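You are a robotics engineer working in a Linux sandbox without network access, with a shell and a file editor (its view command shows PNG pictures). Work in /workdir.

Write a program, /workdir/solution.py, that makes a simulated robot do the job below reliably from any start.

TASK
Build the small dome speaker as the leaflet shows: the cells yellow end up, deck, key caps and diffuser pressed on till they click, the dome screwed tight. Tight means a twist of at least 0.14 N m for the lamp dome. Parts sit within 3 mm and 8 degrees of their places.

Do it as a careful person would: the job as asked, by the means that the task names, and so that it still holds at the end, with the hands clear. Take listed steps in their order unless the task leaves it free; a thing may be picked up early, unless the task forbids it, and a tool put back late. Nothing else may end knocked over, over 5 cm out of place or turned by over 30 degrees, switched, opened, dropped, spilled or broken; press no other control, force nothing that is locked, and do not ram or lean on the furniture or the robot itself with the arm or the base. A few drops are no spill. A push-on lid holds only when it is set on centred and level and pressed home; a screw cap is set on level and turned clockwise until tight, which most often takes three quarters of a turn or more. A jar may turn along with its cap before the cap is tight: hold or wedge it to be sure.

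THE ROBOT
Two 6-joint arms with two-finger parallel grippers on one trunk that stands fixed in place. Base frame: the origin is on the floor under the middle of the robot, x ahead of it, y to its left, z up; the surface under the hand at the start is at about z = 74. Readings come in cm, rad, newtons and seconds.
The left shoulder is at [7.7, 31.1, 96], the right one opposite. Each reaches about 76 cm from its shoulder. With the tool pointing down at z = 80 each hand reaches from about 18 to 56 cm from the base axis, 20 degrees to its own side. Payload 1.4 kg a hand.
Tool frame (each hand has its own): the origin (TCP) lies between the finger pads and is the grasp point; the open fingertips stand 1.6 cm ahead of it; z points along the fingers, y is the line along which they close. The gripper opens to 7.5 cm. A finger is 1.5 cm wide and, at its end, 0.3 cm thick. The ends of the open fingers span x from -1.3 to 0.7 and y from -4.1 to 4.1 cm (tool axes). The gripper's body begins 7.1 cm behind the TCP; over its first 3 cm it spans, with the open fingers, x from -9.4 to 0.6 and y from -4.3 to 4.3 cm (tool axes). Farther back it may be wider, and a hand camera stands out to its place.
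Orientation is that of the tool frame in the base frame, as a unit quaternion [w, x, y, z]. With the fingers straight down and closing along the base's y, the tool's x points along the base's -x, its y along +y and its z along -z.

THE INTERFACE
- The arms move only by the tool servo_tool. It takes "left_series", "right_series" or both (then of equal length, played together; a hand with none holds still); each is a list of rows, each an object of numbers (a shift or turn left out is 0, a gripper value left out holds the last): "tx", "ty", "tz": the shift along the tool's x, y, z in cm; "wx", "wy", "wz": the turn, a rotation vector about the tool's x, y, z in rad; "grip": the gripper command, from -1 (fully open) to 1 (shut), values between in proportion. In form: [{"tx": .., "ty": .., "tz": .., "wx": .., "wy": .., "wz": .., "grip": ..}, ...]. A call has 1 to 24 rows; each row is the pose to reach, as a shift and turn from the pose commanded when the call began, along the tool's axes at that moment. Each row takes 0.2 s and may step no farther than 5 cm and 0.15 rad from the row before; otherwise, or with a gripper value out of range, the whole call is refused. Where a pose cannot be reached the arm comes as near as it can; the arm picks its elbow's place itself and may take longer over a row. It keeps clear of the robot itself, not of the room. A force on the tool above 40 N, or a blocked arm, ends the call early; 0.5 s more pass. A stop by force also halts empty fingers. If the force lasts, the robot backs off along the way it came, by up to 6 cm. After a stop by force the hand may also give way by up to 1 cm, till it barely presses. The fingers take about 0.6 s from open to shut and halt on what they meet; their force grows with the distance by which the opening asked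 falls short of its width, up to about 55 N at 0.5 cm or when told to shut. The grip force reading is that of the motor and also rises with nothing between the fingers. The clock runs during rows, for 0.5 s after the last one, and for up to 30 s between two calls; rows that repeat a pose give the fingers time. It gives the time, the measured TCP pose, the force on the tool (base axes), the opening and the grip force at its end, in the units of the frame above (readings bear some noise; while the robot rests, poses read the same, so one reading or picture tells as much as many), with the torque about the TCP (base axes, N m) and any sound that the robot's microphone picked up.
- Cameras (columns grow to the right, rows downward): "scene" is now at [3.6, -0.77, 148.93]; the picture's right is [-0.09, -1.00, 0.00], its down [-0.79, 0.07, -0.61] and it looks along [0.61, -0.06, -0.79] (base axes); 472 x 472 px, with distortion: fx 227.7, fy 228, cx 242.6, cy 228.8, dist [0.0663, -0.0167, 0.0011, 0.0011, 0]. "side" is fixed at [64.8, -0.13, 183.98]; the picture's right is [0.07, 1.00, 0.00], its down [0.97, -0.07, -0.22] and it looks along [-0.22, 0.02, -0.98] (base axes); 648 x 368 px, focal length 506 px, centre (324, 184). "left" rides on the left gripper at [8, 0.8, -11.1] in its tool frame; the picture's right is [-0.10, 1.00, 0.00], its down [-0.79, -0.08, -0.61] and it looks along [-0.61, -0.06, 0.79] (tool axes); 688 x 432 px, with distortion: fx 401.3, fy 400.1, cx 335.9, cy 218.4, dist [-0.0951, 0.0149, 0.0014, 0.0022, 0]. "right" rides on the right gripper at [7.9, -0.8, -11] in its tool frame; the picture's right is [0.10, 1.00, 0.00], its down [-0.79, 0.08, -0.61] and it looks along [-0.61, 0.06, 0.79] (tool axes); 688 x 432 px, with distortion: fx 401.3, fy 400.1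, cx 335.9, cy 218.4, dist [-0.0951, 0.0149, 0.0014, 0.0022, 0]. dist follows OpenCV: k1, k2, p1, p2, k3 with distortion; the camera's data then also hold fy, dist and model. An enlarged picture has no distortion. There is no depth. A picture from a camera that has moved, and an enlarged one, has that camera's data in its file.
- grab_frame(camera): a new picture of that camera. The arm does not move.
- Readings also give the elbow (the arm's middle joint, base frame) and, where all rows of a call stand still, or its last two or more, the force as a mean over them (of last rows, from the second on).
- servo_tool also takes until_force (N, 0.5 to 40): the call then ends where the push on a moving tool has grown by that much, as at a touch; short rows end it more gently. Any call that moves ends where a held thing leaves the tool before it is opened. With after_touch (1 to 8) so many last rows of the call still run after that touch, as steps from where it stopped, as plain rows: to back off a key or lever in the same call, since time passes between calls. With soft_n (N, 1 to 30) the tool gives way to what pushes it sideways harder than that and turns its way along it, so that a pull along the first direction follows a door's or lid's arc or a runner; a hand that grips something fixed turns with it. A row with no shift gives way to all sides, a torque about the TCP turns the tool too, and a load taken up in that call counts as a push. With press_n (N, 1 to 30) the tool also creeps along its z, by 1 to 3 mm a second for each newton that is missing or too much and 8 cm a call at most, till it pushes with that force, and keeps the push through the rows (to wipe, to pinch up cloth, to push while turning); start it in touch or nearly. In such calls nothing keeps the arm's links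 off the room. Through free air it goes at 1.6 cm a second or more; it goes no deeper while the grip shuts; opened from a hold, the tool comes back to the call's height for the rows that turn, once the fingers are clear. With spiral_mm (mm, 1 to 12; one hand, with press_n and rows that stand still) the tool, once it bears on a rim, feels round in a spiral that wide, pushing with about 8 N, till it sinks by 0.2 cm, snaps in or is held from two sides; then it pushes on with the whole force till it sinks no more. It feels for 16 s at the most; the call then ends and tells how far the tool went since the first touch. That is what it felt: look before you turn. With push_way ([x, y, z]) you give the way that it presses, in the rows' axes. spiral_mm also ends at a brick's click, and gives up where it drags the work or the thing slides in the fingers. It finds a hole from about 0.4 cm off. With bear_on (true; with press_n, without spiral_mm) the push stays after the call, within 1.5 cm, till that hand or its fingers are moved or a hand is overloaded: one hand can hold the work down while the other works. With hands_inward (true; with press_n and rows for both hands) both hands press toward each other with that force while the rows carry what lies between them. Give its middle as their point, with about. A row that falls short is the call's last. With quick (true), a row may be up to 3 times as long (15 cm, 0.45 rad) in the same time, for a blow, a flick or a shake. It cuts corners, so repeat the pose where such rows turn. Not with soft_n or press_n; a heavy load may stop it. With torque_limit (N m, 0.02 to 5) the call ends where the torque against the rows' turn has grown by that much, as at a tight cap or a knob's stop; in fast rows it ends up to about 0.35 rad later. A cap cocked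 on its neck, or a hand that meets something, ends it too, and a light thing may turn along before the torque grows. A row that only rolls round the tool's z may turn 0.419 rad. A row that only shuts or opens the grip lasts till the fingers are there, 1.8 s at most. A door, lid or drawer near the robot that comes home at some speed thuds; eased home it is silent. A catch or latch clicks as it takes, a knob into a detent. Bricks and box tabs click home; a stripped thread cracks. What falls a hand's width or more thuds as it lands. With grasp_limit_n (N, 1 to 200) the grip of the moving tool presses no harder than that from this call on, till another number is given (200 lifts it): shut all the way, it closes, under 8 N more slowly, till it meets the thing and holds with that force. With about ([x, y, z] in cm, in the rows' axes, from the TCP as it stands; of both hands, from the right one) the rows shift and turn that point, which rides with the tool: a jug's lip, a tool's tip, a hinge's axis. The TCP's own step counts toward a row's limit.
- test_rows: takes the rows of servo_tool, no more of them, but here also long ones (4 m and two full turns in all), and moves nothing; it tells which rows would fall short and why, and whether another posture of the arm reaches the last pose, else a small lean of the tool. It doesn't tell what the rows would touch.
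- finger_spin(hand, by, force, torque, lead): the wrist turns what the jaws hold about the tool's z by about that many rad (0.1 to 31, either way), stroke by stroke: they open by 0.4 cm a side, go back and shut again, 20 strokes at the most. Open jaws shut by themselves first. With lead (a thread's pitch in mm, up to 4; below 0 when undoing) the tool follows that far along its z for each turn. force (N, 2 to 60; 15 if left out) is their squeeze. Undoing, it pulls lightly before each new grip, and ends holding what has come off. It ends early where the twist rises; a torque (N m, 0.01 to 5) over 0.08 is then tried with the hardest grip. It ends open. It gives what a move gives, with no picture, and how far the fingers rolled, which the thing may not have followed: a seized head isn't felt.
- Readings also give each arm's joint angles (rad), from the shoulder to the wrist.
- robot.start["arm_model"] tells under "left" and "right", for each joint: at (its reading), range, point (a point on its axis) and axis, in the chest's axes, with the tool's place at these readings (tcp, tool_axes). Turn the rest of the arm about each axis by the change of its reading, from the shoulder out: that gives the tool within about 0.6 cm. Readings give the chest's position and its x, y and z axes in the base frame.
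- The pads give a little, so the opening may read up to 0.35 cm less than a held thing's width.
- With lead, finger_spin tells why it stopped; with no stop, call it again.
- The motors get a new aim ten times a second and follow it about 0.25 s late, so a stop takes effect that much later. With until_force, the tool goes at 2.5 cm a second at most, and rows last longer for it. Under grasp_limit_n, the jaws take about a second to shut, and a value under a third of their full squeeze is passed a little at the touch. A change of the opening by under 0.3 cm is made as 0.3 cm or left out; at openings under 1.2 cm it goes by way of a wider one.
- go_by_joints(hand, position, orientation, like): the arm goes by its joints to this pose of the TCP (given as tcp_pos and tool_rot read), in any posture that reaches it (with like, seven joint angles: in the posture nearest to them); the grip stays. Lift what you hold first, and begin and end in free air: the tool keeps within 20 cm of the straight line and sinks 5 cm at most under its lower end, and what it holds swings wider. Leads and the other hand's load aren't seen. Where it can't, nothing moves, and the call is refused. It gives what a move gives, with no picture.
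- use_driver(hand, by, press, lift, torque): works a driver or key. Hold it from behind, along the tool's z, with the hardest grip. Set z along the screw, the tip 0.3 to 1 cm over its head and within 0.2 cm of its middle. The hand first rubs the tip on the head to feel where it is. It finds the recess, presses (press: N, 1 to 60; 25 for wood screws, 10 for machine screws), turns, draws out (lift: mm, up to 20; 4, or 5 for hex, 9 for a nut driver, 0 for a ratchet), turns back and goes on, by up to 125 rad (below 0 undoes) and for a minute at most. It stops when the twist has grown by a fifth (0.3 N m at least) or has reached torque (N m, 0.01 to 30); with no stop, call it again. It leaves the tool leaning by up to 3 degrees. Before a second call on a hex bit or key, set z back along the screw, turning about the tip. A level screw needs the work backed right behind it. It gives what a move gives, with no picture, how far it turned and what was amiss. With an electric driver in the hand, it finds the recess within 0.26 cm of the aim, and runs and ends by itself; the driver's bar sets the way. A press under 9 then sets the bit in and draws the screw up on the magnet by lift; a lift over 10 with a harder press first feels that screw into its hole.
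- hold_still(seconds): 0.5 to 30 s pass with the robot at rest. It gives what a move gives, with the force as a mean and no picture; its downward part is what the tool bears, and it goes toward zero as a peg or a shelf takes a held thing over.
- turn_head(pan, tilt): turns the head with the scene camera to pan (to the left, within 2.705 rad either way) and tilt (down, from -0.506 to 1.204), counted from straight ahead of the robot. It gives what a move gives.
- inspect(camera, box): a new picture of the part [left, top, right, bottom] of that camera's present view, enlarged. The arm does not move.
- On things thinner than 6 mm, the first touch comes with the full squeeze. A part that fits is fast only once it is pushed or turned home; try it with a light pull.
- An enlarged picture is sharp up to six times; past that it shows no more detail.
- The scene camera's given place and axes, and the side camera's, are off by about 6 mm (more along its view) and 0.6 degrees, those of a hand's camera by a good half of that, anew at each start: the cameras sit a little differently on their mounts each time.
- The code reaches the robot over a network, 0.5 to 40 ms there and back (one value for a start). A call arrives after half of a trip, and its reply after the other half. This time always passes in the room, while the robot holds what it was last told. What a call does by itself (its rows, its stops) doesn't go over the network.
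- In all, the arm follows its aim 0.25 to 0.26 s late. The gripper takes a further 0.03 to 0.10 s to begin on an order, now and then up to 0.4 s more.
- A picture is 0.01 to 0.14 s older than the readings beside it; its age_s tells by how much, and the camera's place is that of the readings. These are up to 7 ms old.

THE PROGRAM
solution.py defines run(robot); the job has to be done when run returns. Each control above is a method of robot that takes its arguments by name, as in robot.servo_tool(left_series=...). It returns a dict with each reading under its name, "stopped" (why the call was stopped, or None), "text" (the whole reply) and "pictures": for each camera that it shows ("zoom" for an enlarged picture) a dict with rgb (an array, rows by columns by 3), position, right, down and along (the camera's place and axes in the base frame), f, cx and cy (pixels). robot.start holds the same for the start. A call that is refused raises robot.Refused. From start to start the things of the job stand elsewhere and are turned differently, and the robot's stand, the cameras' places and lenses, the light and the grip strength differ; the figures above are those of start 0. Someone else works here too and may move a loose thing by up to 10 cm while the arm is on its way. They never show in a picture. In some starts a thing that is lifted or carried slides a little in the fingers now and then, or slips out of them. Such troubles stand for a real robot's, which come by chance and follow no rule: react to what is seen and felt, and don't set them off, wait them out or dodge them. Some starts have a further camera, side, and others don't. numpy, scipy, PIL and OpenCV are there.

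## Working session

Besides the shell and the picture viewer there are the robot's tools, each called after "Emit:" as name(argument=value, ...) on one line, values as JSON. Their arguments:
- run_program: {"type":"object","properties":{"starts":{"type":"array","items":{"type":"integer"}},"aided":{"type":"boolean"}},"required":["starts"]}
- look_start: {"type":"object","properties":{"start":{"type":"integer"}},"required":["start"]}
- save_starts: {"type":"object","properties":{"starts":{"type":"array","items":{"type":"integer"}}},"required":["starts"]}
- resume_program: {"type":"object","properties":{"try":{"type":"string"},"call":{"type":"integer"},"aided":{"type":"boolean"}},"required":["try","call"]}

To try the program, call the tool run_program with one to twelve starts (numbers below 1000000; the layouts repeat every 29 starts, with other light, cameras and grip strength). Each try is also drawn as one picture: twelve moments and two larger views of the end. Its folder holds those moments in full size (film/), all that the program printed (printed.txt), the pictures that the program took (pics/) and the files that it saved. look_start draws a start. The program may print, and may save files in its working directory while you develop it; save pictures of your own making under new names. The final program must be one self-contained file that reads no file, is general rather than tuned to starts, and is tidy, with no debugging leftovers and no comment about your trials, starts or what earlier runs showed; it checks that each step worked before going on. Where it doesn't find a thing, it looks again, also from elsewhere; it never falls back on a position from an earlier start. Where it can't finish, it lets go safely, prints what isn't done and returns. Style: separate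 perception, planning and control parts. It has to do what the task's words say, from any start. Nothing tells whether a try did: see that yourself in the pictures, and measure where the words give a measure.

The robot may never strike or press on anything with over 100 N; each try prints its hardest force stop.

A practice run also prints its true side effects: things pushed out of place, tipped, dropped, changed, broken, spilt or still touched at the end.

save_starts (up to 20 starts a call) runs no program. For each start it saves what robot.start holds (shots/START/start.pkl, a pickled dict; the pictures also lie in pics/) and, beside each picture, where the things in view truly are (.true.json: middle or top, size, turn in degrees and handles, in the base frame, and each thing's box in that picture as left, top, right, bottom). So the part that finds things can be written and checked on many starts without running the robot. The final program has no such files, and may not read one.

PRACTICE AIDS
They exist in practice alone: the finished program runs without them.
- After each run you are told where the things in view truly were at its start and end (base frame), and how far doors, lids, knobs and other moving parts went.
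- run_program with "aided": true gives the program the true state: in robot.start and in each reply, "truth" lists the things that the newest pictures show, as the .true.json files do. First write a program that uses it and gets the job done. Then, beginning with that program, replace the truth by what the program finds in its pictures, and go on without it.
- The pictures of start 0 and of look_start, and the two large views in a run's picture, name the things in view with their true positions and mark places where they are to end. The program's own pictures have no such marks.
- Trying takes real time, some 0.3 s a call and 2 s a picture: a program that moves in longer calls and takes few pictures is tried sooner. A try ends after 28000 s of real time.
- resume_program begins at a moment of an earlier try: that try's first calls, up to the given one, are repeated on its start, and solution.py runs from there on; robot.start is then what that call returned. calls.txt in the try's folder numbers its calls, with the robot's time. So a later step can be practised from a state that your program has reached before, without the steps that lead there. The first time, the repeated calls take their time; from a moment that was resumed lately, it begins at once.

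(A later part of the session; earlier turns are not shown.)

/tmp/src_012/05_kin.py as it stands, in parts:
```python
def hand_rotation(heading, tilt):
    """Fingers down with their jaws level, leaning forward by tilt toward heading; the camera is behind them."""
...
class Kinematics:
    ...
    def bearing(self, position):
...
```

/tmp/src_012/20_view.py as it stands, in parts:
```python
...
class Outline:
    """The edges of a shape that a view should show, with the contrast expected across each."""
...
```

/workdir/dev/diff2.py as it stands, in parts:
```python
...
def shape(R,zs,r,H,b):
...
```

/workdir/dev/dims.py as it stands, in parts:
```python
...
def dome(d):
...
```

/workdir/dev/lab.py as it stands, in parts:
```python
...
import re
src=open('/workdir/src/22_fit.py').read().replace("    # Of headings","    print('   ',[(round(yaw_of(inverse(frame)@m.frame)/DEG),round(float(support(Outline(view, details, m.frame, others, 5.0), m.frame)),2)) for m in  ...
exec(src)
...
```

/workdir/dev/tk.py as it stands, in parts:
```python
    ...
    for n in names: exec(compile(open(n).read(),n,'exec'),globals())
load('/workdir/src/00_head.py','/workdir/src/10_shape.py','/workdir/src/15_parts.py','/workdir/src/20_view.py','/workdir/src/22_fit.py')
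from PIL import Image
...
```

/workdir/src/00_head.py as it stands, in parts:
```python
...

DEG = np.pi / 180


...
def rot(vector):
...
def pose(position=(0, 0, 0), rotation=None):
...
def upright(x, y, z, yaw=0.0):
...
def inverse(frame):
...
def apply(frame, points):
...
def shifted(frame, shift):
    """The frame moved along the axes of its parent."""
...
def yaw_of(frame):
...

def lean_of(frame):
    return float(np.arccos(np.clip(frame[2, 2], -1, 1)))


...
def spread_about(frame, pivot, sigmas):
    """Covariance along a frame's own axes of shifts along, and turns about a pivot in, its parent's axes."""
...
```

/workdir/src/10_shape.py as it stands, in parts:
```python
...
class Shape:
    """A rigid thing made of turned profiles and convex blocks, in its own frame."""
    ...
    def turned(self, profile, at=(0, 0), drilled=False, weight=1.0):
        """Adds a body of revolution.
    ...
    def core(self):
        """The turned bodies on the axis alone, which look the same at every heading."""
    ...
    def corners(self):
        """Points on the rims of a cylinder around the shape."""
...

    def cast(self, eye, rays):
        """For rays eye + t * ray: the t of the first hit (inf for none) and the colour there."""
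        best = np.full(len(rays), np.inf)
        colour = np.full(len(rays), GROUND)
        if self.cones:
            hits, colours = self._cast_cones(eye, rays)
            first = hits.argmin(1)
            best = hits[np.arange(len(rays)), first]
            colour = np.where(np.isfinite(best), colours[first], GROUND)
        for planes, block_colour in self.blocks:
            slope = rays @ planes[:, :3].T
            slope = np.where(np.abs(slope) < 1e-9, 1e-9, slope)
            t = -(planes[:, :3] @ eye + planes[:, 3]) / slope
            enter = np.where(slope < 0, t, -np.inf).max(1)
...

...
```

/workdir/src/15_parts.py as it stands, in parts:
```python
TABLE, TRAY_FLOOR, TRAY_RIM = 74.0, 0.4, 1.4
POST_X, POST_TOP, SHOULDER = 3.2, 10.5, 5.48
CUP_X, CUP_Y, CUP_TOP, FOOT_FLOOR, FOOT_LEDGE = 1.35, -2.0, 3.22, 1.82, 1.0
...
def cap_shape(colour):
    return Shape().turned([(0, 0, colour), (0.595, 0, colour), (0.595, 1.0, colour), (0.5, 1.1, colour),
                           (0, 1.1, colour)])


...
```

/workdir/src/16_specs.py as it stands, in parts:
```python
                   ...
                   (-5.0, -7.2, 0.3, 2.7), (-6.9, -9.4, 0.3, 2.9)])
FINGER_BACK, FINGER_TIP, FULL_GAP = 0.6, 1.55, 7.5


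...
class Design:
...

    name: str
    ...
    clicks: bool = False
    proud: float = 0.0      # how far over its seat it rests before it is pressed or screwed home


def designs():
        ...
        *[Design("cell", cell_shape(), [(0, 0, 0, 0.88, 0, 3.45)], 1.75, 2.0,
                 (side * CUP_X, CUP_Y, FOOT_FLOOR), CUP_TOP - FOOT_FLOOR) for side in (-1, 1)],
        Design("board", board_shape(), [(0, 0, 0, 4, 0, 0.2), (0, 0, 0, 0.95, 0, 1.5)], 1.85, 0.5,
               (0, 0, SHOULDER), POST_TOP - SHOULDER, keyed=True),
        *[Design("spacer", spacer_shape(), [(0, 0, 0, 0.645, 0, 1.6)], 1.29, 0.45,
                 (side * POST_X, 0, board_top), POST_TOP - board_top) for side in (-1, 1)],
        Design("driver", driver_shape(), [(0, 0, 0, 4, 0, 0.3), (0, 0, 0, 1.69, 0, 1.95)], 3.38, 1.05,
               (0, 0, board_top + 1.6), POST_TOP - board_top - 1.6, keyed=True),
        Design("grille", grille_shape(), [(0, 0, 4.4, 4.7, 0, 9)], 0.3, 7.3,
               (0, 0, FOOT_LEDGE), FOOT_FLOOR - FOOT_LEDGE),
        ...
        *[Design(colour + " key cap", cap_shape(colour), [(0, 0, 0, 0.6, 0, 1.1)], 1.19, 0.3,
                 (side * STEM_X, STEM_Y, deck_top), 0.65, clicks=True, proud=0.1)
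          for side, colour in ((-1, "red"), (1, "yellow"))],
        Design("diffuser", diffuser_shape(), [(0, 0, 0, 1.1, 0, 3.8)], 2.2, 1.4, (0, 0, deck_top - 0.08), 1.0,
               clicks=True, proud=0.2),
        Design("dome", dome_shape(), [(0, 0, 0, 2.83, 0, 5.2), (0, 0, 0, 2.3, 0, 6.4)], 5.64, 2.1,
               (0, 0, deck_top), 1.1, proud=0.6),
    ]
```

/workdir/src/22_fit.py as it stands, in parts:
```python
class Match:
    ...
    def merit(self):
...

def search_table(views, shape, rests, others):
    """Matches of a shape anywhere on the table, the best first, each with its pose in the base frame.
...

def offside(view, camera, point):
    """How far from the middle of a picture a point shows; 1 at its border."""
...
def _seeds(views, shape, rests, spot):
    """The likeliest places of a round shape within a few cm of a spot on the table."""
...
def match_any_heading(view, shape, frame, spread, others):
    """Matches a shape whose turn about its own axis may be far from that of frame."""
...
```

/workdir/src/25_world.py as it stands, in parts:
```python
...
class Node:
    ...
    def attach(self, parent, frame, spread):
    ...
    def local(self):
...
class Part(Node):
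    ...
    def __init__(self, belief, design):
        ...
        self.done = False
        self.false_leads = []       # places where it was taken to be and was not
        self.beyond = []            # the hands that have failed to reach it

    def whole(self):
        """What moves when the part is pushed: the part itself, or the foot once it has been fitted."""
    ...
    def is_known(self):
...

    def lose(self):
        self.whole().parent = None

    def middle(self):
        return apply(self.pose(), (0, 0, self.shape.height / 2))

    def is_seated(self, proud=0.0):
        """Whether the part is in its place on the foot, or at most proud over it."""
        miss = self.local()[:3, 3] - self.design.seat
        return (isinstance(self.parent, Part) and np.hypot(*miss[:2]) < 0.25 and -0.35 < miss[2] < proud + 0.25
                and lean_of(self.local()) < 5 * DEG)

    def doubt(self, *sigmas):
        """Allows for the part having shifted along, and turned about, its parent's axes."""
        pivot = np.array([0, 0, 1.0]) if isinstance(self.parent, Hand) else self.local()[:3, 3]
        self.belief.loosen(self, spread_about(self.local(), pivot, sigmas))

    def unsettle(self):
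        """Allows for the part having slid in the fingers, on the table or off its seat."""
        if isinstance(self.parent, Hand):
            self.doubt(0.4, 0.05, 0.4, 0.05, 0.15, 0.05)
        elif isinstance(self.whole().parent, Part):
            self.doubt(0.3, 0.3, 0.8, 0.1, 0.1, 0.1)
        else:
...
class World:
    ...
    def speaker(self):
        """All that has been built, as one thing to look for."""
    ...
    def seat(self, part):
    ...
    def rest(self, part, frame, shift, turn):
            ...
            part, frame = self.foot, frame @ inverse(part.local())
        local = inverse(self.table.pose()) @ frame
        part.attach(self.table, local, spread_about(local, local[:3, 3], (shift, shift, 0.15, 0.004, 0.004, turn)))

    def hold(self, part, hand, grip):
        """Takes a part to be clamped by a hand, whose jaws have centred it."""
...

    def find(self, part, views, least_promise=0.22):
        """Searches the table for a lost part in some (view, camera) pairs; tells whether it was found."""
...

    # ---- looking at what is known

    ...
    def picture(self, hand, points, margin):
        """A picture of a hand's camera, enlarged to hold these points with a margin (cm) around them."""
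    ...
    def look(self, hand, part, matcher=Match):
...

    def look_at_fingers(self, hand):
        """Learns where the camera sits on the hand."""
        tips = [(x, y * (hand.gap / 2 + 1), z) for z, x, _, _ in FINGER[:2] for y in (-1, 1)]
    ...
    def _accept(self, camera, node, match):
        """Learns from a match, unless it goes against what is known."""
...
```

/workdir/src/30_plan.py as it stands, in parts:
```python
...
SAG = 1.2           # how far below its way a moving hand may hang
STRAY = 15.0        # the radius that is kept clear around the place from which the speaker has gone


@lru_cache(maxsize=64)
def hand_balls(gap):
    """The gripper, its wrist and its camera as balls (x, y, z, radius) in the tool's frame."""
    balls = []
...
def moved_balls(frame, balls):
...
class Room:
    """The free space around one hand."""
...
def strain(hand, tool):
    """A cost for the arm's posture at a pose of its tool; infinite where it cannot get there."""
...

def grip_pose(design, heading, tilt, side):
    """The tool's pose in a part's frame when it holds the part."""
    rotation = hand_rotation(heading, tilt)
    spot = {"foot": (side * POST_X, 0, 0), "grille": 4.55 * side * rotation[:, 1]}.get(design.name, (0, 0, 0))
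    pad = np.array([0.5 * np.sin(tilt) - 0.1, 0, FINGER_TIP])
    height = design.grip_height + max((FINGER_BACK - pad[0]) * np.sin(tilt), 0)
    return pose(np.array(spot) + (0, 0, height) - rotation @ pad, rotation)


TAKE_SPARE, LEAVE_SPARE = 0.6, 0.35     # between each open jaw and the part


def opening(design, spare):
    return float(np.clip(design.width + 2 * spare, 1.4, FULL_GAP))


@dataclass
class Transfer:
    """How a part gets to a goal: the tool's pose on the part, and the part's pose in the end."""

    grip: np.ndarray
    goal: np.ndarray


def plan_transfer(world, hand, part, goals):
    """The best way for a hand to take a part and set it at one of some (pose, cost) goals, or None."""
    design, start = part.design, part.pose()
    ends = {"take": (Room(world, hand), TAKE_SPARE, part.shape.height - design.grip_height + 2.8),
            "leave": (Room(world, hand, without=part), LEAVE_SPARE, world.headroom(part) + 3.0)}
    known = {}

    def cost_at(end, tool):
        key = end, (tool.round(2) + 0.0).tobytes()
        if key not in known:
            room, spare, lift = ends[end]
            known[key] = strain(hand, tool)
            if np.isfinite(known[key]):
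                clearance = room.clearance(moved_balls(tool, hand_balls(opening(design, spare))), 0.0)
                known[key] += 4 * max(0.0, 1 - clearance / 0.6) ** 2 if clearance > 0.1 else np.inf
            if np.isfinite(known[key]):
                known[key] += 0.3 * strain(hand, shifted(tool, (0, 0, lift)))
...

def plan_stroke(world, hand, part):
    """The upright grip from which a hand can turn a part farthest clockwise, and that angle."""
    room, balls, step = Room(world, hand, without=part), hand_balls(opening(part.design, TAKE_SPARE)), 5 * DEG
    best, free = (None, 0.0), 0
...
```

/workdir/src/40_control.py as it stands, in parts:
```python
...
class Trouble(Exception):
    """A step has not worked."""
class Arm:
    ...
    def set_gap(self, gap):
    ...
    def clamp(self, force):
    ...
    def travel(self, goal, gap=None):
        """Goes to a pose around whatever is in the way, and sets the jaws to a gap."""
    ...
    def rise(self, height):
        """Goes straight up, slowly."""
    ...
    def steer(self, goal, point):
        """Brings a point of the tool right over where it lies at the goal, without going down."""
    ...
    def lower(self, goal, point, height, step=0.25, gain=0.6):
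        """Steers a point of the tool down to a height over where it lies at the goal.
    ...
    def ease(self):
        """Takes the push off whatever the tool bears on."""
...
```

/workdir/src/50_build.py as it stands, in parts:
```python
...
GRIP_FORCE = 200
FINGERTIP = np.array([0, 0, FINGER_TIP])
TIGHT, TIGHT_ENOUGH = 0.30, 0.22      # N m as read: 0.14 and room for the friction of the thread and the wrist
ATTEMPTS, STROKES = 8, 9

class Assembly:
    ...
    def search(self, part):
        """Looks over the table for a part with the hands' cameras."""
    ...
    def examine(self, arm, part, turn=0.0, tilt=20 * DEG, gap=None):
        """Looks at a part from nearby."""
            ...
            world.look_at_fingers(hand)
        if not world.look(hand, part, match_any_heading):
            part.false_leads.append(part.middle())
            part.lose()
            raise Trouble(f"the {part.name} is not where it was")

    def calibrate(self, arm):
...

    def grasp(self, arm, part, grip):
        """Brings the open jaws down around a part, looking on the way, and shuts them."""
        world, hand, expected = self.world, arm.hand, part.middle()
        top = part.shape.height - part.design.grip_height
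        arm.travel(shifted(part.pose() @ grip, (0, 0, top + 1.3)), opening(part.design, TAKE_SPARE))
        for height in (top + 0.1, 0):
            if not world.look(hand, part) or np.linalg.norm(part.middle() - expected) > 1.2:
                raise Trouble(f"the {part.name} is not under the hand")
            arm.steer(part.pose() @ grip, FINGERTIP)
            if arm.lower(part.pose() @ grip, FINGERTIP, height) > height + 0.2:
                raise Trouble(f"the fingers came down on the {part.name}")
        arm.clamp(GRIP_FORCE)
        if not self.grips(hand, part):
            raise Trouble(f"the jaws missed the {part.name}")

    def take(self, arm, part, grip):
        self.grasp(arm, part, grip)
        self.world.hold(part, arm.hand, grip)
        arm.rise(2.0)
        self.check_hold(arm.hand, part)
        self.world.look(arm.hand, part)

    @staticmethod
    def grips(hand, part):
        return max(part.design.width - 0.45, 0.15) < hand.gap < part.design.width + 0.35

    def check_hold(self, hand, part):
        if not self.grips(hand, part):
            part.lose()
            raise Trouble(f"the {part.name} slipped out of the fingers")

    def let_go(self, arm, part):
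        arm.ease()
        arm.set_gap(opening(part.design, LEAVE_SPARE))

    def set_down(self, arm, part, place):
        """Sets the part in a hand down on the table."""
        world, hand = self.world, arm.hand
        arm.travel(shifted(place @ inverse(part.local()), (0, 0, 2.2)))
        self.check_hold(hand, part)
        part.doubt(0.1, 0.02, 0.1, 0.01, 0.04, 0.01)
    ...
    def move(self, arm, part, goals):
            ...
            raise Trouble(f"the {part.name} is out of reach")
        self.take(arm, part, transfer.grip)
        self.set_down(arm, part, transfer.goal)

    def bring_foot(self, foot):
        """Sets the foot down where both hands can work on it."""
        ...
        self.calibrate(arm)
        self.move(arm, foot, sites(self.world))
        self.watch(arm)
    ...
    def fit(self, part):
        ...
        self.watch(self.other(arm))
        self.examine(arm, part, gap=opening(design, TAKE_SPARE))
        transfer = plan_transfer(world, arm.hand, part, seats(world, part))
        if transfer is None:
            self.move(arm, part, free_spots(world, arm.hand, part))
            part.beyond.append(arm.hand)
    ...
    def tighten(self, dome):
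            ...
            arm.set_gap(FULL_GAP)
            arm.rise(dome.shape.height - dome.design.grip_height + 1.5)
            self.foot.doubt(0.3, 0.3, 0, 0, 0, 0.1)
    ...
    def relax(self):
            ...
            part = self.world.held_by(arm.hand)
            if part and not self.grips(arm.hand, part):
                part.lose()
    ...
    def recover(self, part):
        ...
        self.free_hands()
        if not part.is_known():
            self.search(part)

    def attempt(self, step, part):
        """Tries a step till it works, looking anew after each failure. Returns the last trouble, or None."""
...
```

View /workdir/runs/020_start12/film.png

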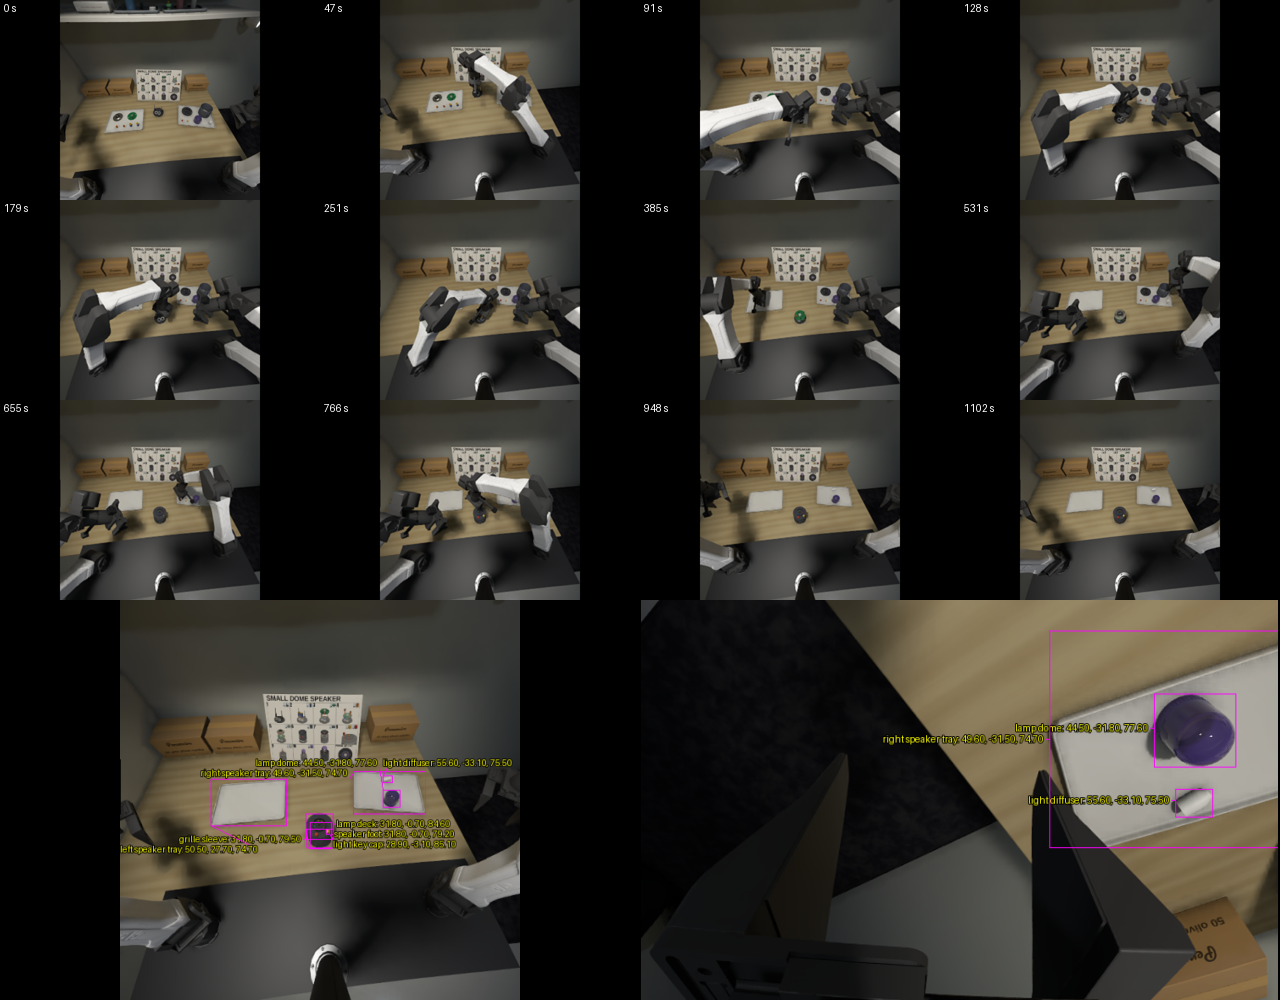

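```bash
cd /workdir; cp -r src /tmp/src_020; mkdir -p dev/bak; cp -r src dev/bak/src_020; python3 - <<'E'
def sub(p,old,new):
    s=open(p).read(); assert s.count(old)==1,(p,old,s.count(old)); open(p,'w').write(s.replace(old,new))
def between(p,a,b):
    s=open(p).read(); return s[s.index(a):s.index(b)]
# ---- geometry
sub('src/00_head.py','DEG = np.pi / 180\n','DEG, QUARTER = np.pi / 180, np.pi / 2\n')
sub('src/00_head.py','''def lean_of(frame):
''','''def heading_of(frame):
    """The direction square to a frame's y axis, seen from above; leaning about that axis does not change it."""
    return float(np.arctan2(-frame[0, 1], frame[1, 1]))


def lean_of(frame):
''')
sub('src/10_shape.py','''    def cast(self, eye, rays):
''','''    def resting(self, spot, heading, lean):
        """The pose in which the shape leans toward heading and touches a floor, with its middle over a spot on it."""
        height = self.height / 2 * abs(np.cos(lean)) + self.radius * np.sin(lean)
        return upright(*spot, heading) @ pose((0, 0, height), rot((0, lean, 0))) @ pose((0, 0, -self.height / 2))

    def at_rest(self, frame, floor):
        """The pose near frame in which the shape stands, lies or stands on its head on a floor."""
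        quarters = round(lean_of(frame) / QUARTER)
        heading = np.arctan2(frame[1, 2], frame[0, 2]) if quarters == 1 else heading_of(frame)
        return self.resting((*apply(frame, (0, 0, self.height / 2))[:2], floor), heading, quarters * QUARTER)

    def cast(self, eye, rays):
''')
sub('src/15_parts.py','''    return Shape().turned([(0, 0, colour), (0.595, 0, colour), (0.595, 1.0, colour), (0.5, 1.1, colour),
                           (0, 1.1, colour)])
''','''    return Shape().turned([(0, 0.6, colour), (0.24, 0.6, colour, 0), (0.24, 0, colour), (0.595, 0, colour),
                           (0.595, 1.0, colour), (0.5, 1.1, colour), (0, 1.1, colour)])
''')
# ---- designs
sub('src/16_specs.py','''    proud: float = 0.0      # how far over its seat it rests before it is pressed or screwed home
''','''    proud: float = 0.0      # how far over its seat it rests before it is pressed or screwed home
    topples: int = 0        # by how many quarter turns a fall may leave it from standing
''')
sub('src/16_specs.py','CUP_TOP - FOOT_FLOOR) for side','CUP_TOP - FOOT_FLOOR, topples=2) for side')
sub('src/16_specs.py','POST_TOP - board_top) for side','POST_TOP - board_top, topples=1) for side')
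sub('src/16_specs.py','0.65, clicks=True, proud=0.1)','0.65, clicks=True, proud=0.1, topples=2)')
sub('src/16_specs.py','clicks=True, proud=0.2),','clicks=True, proud=0.2, topples=1),')
sub('src/16_specs.py','1.1, proud=0.6),','1.1, proud=0.6, topples=1),')
sub('src/16_specs.py','1.5)], 1.85, 0.5,','1.5)], 2.0, 0.5,')
sub('src/16_specs.py','0, 9)], 0.3, 7.3,','0, 9)], 0.42, 7.3,')
# ---- search
sub('src/22_fit.py',between('src/22_fit.py','def search_table','def offside'),'''def search_table(views, shape, spots, rests, tilt, others):
    """Matches of a shape near some spots on the table, the best first, each with its pose in the base frame.

    views are (view, camera pose) pairs, rests the poses in which the shape may rest on the origin of the
    table top, give or take a tilt, and others the (shape, pose) pairs of the things that are known to be there.
    """
    seeds = [seed for spot in spots for seed in _seeds(views, shape.core(), rests, np.array([*spot, TABLE]))]
    taken = [(apply(place, (0, 0, other.height / 2))[:2], other.radius) for other, place in others]
    matches = []
    for _, place, view, camera in sorted(seeds, key=lambda seed: -seed[0]):
        middle = apply(place, (0, 0, shape.height / 2))
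        is_free = all(np.hypot(*(middle[:2] - at)) > 0.7 * (radius + shape.radius) for at, radius in taken)
        is_new = all(np.linalg.norm((place - other)[:3, 3]) > 0.7 or place[:3, 2] @ other[:3, 2] < 0.95
                     for _, other in matches)
        if is_free and is_new and len(matches) < 6 + len(rests):
            hiding = [(other, inverse(camera) @ other_place) for other, other_place in others]
            spread = spread_about(place, middle, (0.3, 0.3, 0.3 + 3 * tilt, 0.03 + tilt, 0.03 + tilt, 0.15))
            match = match_any_heading(view, shape, inverse(camera) @ place, spread, hiding)
            match.score *= min(1.0, match.samples / (1 + 0.7 * Outline(view, shape, match.frame).weights.sum()))
            matches.append((match, camera @ match.frame))
    return sorted(matches, key=lambda entry: -entry[0].merit())


''')
# ---- world
sub('src/25_world.py','''        self.false_leads = []       # places where it was taken to be and was not
''','''        self.has_fallen = False     # and has not been seen standing since
        self.lean = 0.0             # in which it has last rested: none, a quarter or half a turn
        self.false_leads = []       # places where it was taken to be and was not
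        self.misses = []            # the headings of the grips that have failed on it
''')
sub('src/25_world.py','''    def lose(self):
        self.whole().parent = None
''','''    def lose(self):
        self.has_fallen |= isinstance(self.parent, Hand)
        self.whole().parent = None

    def rests(self):
        """The poses in which the part may rest on the origin of the table top, or on a tray there."""
        ways = [[(yaw_of(self.pose()), 0.0)], [(turn * DEG, QUARTER) for turn in range(0, 360, 30)], [(0.0, np.pi)]]
        return [self.shape.resting((0, 0, TRAY_FLOOR / 2), *way)
                for way in sum(ways[:1 + self.has_fallen * self.design.topples], [])]

    def tilt_doubt(self):
        """A flat part that has fallen may be propped up by a tray's rim."""
        return 0.12 if self.has_fallen and not self.design.topples else 0.004

    def width(self, grip=None):
        """What lies between the jaws in a grip, by default the one that holds the part."""
        along = self.local()[1, 2] if grip is None else grip[2, 1]
        return self.shape.height if abs(along) > 0.7 else self.design.width

    def depth(self, tool):
        """How far the fingertips reach down past the top of the part at a pose of the tool."""
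        return apply(self.pose(), self.shape.corners())[:, 2].max() - apply(tool, FINGERTIP)[2]
''')
sub('src/25_world.py','''        local = inverse(self.table.pose()) @ frame
        part.attach(self.table, local, spread_about(local, local[:3, 3], (shift, shift, 0.15, 0.004, 0.004, turn)))
''','''        local, tilt = inverse(self.table.pose()) @ frame, part.tilt_doubt()
        part.lean = round(lean_of(local) / QUARTER) * QUARTER
        part.attach(self.table, local,
                    spread_about(local, local[:3, 3], (shift, shift, 0.13 + 5 * tilt, tilt, tilt, turn)))
''')
sub('src/25_world.py',between('src/25_world.py','    def find(self','    # ---- looking at what is known'),'''    def find(self, part, views, least_promise=0.22, spots=tuple(product(range(24, 72, 9), range(-66, 56, 9)))):
        """Searches the table for a part in some (view, camera) pairs; tells whether it was found."""
        others = [(other.shape, other.pose()) for other in self.known(but=[part])]
        matches = search_table([(view, camera.pose()) for view, camera in views], part.shape, spots,
                               part.rests(), part.tilt_doubt(), others)

        def promise(entry):
            middle = apply(entry[1], (0, 0, part.shape.height / 2))
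            refuted = sum(np.hypot(*(middle - lead)[:2]) < 2.5 for lead in part.false_leads)
            return entry[0].merit() * 0.7 ** refuted * (middle[0] < 69)

        best = max(matches, key=promise, default=None)
        if best is None or promise(best) < least_promise:
            return False
        match, place = best
        self.rest(part, part.shape.at_rest(place, TABLE + TRAY_FLOOR / 2), 2.0, 0.2)
        self._accept(dict(views)[match.view], part, match)
        return True

''')
sub('src/25_world.py','''    def look_at_fingers(self, hand):
''','''    def look_how_it_rests(self, hand, part):
        view = self.picture(hand, apply(part.pose(), part.shape.corners()), 2.5)
        return self.find(part, [(view, hand.camera)], spots=[part.middle()[:2]])

    def look_at_fingers(self, hand):
''')
sub('src/15_parts.py','FINGER_BACK, FINGER_TIP, FULL_GAP = 0.6, 1.55, 7.5\n','FINGERTIP, FINGER_BACK, FULL_GAP = np.array([0, 0, 1.55]), 0.6, 7.5\n')
# ---- planning
sub('src/30_plan.py',between('src/30_plan.py','def grip_pose','def plan_stroke'),'''def grip_pose(design, heading, tilt, side):
    """The tool's pose in a standing part's frame when it holds the part."""
    rotation = hand_rotation(heading, tilt)
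    spot = {"foot": (side * POST_X, 0, 0), "grille": 4.55 * side * rotation[:, 1]}.get(design.name, (0, 0, 0))
    pad = FINGERTIP + (0.5 * np.sin(tilt) - 0.1, 0, 0)
    height = design.grip_height + max((FINGER_BACK - pad[0]) * np.sin(tilt), 0)
    return pose(np.array(spot) + (0, 0, height) - rotation @ pad, rotation)


def standing_grips(design):
    """The grips on a standing part, each with a cost."""
    sides = (-1, 1) if design.name in ("foot", "grille") else (1,)
    headings, tilts = np.arange(0, 360, 90 if design.name == "board" else 10) * DEG, np.arange(0, 45, 4) * DEG
    return [(grip_pose(design, heading, tilt, side), 6 * (tilt - 0.07) ** 2)
            for side, heading, tilt in product(sides, headings, tilts)]


def fallen_grips(part, quarters, tilts):
    """Grips on the middle of a fallen part, each with a cost: across it at even quarter turns, else on its ends."""
    place, half = part.pose(), min(part.shape.radius, part.shape.height / 2)
    grips = []
    for quarter, tilt in product(quarters, np.array(tilts) * DEG):
        rotation = hand_rotation(heading_of(place) + quarter * QUARTER, tilt)
        past = np.clip((half - 0.25 - FINGER_BACK * abs(np.sin(tilt))) / np.cos(tilt), 0, 0.7)
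        grip = inverse(place) @ pose(part.middle() - rotation @ (FINGERTIP - (0, 0, past)), rotation)
        if part.width(grip) < FULL_GAP - 2 * TAKE_SPARE:
            # What has rolled against a rim leaves room for the fingers only at its ends.
            grips.append((grip, 2 * tilt ** 2 + (quarter % 2 == 0)))
    return grips


def opening(width, spare):
    return float(np.clip(width + 2 * spare, 1.4, FULL_GAP))


@dataclass
class Transfer:
    """How a part gets to a goal: the tool's pose on the part, and the part's pose in the end."""

    grip: np.ndarray
    goal: np.ndarray


def plan_transfer(world, hand, part, goals, grips=None):
    """The best way for a hand to take a part and set it at a goal, or None. Goals and grips come with costs."""
    start, known = part.pose(), {}
    taking, leaving = (Room(world, hand), TAKE_SPARE), (Room(world, hand, without=part), LEAVE_SPARE)
    headroom = world.headroom(part)

    def cost_at(tool, width, lift, room, spare):
        key = spare, width, (tool.round(2) + 0.0).tobytes()
        if key not in known:
            known[key] = strain(hand, tool)
            if np.isfinite(known[key]):
                clearance = room.clearance(moved_balls(tool, hand_balls(opening(width, spare))), 0.0)
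                known[key] += 4 * max(0.0, 1 - clearance / 0.6) ** 2 if clearance > 0.1 else np.inf
            if np.isfinite(known[key]):
                known[key] += 0.3 * strain(hand, shifted(tool, (0, 0, lift + 3.0)))
        return known[key]

    takes = []
    for grip, cost in grips or standing_grips(part.design):
        tool = start @ grip
        alike = np.cos(heading_of(tool) - np.array(part.misses))
        cost += 3 * (abs(alike) > 0.85).sum() + (alike > 0.85).sum()
        takes.append((cost + cost_at(tool, part.width(grip), part.depth(tool), *taking), grip))
    best, least = None, np.inf
    for take_cost, grip in sorted(takes, key=lambda take: take[0])[:60]:
        for goal, goal_cost in goals:
            if take_cost + goal_cost < least:
                cost = take_cost + goal_cost + cost_at(goal @ grip, part.width(grip), headroom, *leaving)
                if cost < least:
                    best, least = Transfer(grip, goal), cost
    return best


def has_room(world, part, spot):
    return all(np.hypot(*(other.middle() - spot)[:2]) > other.shape.radius + part.shape.radius + 4
               for other in world.known(but=[part]))


def sites(world):
    """Goals for the foot, where both hands reach it well and its cups face the robot."""
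    spots = sorted(product((32, 29), (0, -4, 4, -8, 8), [world.table.pose()[2, 3]]),
                   key=lambda spot: (not has_room(world, world.foot, spot), np.hypot(spot[0] - 32, spot[1])))
    return [(upright(*spots[0], (turn - 80) * DEG), (turn / 40) ** 2) for turn in range(-170, 181, 10)]


def seats(world, part):
    """Goals for a part on the speaker."""
    turns = (0,) if part.design.keyed else range(0, 360, 10)
    return [(world.seat(part) @ upright(0, 0, 0, turn * DEG), 0.0) for turn in turns]


def free_spots(world, hand, part, lean):
    """Goals on the bare table between the robot and the trays, where a part has room.

    A part that does not stand yet points square to the arm, since the hand tilts best that way.
    """
    side = np.sign(hand.kinematics.base[1])
    spots = [(x, side * y, world.table.pose()[2, 3]) for x in (29, 26) for y in (20, 26, 14, 32)]
    spots = [spot for spot in spots if has_room(world, part, spot)][:3]
    return [(part.shape.resting(spot, hand.kinematics.bearing(spot) + turn, lean),
             rank + 5 * abs(np.cos(turn)) * (lean > 1)) for rank, spot in enumerate(spots)
            for turn in np.arange(0, 360, 30) * DEG]


def plan_clearing(world, hand, part):
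    """How a hand takes a fallen part from above and lays it on a free spot, or None."""
    grips = fallen_grips(part, range(4), range(-10, 31, 5))
    return plan_transfer(world, hand, part, free_spots(world, hand, part, part.lean), grips)


def plan_righting(world, hand, part):
    """How a hand tips a fallen part a quarter turn toward standing, or so far that it drops the rest; or None."""
    tipping = np.arctan2(2 * part.shape.radius, part.shape.height)
    goals = [(goal, cost + 5 * share) for share in (0, 0.2, 0.4, 0.6)
             for goal, cost in free_spots(world, hand, part, part.lean - QUARTER + share * tipping)]
    return plan_transfer(world, hand, part, goals, fallen_grips(part, (0, 2), (*range(-39, -24, 3), *range(27, 49, 3))))


def plan_spot(world, hand, part):
    """Where a hand can set down the part that it holds in the way that it has rested, or None."""
    room, balls = Room(world, hand), hand_balls(opening(part.width(), LEAVE_SPARE))
    grip, goals = inverse(part.local()), free_spots(world, hand, part, part.lean)
    for place, _ in sorted(goals, key=lambda goal: goal[1] + strain(hand, goal[0] @ grip)):
        if room.clearance(moved_balls(place @ grip, balls), 0.0) > -0.2:
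            return place
    return None


''')
sub('src/30_plan.py','hand_balls(opening(part.design, TAKE_SPARE)), 5 * DEG','hand_balls(FULL_GAP), 5 * DEG')
sub('src/30_plan.py','''

@lru_cache''','''TAKE_SPARE, LEAVE_SPARE = 0.6, 0.35     # between each open jaw and the part


@lru_cache''')
sub('src/30_plan.py','has goneTAKE' if False else 'has gone\nTAKE_SPARE','has gone\nTAKE_SPARE')
# ---- build
p='src/50_build.py'
sub(p,'FINGERTIP = np.array([0, 0, FINGER_TIP])\n','')
sub(p,'ATTEMPTS, STROKES = 8, 9','ATTEMPTS, STROKES = 12, 9')
sub(p,'''        if not world.look(hand, part, match_any_heading):
            part.false_leads.append(part.middle())
            part.lose()
            raise Trouble(f"the {part.name} is not where it was")
''','''        is_there = not part.has_fallen or world.look_how_it_rests(hand, part)
        if not (is_there and world.look(hand, part, match_any_heading)):
            part.false_leads.append(part.middle())
            part.lose()
            raise Trouble(f"the {part.name} is not where it was")
        part.has_fallen = part.lean > 0
''')
sub(p,between(p,'    def grasp(self','    def bring_foot'),'''    def grasp(self, arm, part, grip):
        """Brings the open jaws down around a part, looking on the way, and shuts them."""
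        world, hand, expected = self.world, arm.hand, part.middle()
        width, depth = part.width(grip), part.depth(part.pose() @ grip)
        arm.travel(shifted(part.pose() @ grip, (0, 0, depth + 1.3)), opening(width, TAKE_SPARE))
        for height in (depth + 0.1, 0):
            if not world.look(hand, part) or np.linalg.norm(part.middle() - expected) > 1.2:
                raise Trouble(f"the {part.name} is not under the hand")
            arm.steer(part.pose() @ grip, FINGERTIP)
            if arm.lower(part.pose() @ grip, FINGERTIP, height) > height + 0.2:
                part.misses.append(heading_of(hand.pose()))
                raise Trouble(f"the fingers were held up over the {part.name}")
        arm.clamp(GRIP_FORCE)
        if not self.holds(hand, width) or hand.gap > width + 0.07:
            part.misses.append(heading_of(hand.pose()))
            raise Trouble(f"the jaws did not shut on the {part.name}")

    def take(self, arm, part, transfer):
        if transfer is None:
            part.beyond.append(arm.hand)
            raise Trouble(f"the {part.name} is out of reach")
        self.grasp(arm, part, transfer.grip)
        self.world.hold(part, arm.hand, transfer.grip)
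        arm.rise(2.0)
        self.check_hold(arm.hand, part)
        self.world.look(arm.hand, part)

    @staticmethod
    def holds(hand, width):
        return hand.gap > max(width - 0.45, 0.15)

    def check_hold(self, hand, part):
        if not self.holds(hand, part.width()):
            part.lose()
            raise Trouble(f"the {part.name} slipped out of the fingers")

    def let_go(self, arm, part):
        arm.ease()
        arm.set_gap(opening(part.width(), LEAVE_SPARE))

    def set_down(self, arm, part, place):
        """Sets the part in a hand down on the table."""
        world, hand = self.world, arm.hand
        arm.travel(shifted(place @ inverse(part.local()), (0, 0, 2.2)))
        self.check_hold(hand, part)
        part.doubt(0.1, 0.02, 0.1, 0.01, 0.04, 0.01)
        world.look(hand, part)
        arm.lower(place @ inverse(part.local()), part.local()[:3, 3], -1.0)
        rest = part.shape.at_rest(part.pose(), world.table.pose()[2, 3])
        self.let_go(arm, part)
        world.rest(part, rest, 0.3, 0.05)
        part.misses.clear()
        arm.rise(min(part.depth(hand.pose()), 3) + 1.5)
        world.look(hand, part)

    def move(self, arm, part, transfer):
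        self.take(arm, part, transfer)
        self.set_down(arm, part, transfer.goal)

    def stand_up(self, arm, part):
        """Brings a fallen part to a free spot and there stands it up, a quarter turn at a time."""
        for plan in (plan_clearing, plan_righting, plan_righting):
            self.move(arm, part, plan(self.world, arm.hand, part))
            self.examine(arm, part)
            if not part.has_fallen:
                return
        raise Trouble(f"the {part.name} does not stay standing")

''')
sub(p,'self.move(arm, foot, sites(self.world))','self.move(arm, foot, plan_transfer(self.world, arm.hand, foot, sites(self.world)))')
sub(p,'''        self.examine(arm, part, gap=opening(design, TAKE_SPARE))
''','''        self.examine(arm, part, gap=opening(design.width, TAKE_SPARE))
        if part.has_fallen:
            self.stand_up(arm, part)
''')
sub(p,'self.move(arm, part, free_spots(world, arm.hand, part))','self.move(arm, part, plan_transfer(world, arm.hand, part, free_spots(world, arm.hand, part, 0.0)))')
sub(p,'self.take(arm, part, transfer.grip)\n        arm.heard','self.take(arm, part, transfer)\n        arm.heard')
sub(p,'arm.rise(dome.shape.height - dome.design.grip_height + 1.5)','arm.rise(dome.depth(arm.hand.pose()) + 1.5)')
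sub(p,'if part and not self.grips(arm.hand, part):','if part and not self.holds(arm.hand, part.width()):')
sub(p,'''        if not part.is_known():
            self.search(part)
''','''        if not part.is_known():
            part.has_fallen |= part.design.topples > 0
            self.search(part)
''')
E
sed -n 1,14p src/30_plan.py; grep -n "FINGER_TIP\|grips(" src/*.py; python3 dev/plan2.py 0 7 2>&1 | tail -5
```

```text
# ======================================================================
# Planning
# ======================================================================

FAR_EDGE = 73.0     # the hands stay short of the leaflet and of what stands behind the trays
SAG = 1.2           # how far below its way a moving hand may hang
STRAY = 15.0        # the radius that is kept clear around the place from which the speaker has gone


@lru_cache(maxsize=64)
def hand_balls(gap):
    """The gripper, its wrist and its camera as balls (x, y, z, radius) in the tool's frame."""
src/16_specs.py:7:FINGER_BACK, FINGER_TIP, FULL_GAP = 0.6, 1.55, 7.5
src/30_plan.py:95:    pad = np.array([0.5 * np.sin(tilt) - 0.1, 0, FINGER_TIP])
src/50_build.py:11:FINGERTIP = np.array([0, 0, FINGER_TIP])
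src/50_build.py:117:        if not self.grips(hand, part):
src/50_build.py:128:    def grips(hand, part):
src/50_build.py:132:        if not self.grips(hand, part):
src/50_build.py:282:            if part and not self.grips(arm.hand, part):
0 foot:r(140, 8) cell:l(40, 4) cell:l(-50, 0) boar:l(-90, 4) spac:l(-50, 4) spac:l(-50, 4) driv:l(50, 12) gril:r(40, 12) deck:r(30, 4) red :r(130, 4) yell:r(30, 4) diff:r(50, 8) dome:r(50, 8) stroke 225 14s
7 foot:r(-40, 24) cell:l(-90, 4) cell:l(0, 0) boar:l(-40, 4) spac:l(-50, 4) spac:l(-50, 4) driv:l(50, 0) gril:r(10, 12) deck:r(20, 4) red :r(20, 4) yell:r(80, 4) diff:r(50, 8) dome:r(50, 8) stroke 225 17sTraceback (most recent call last):
  File "<stdin>", line 137, in <module>
  File "<stdin>", line 2, in sub
AssertionError: ('src/15_parts.py', 'FINGER_BACK, FINGER_TIP, FULL_GAP = 0.6, 1.55, 7.5\n', 0)
```

```bash
ls -t /tmp/bash_jobs.$UID/ | head -3; for d in $(ls -t /tmp/bash_jobs.$UID/ | head -2); do ls -la /tmp/bash_jobs.$UID/$d; done
```

```text
5ba0830dd969
total 20
drwx------ 2 agent agent 4096 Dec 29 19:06 .
drwx------ 3 agent agent 4096 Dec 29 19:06 ..
-rw-r--r-- 1 agent agent    5 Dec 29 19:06 pid
-rw-r--r-- 1 agent agent    0 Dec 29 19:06 stderr
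-rw-r--r-- 1 agent agent   13 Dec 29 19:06 stdout
-rw-r--r-- 1 agent agent  312 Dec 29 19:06 waiter
```

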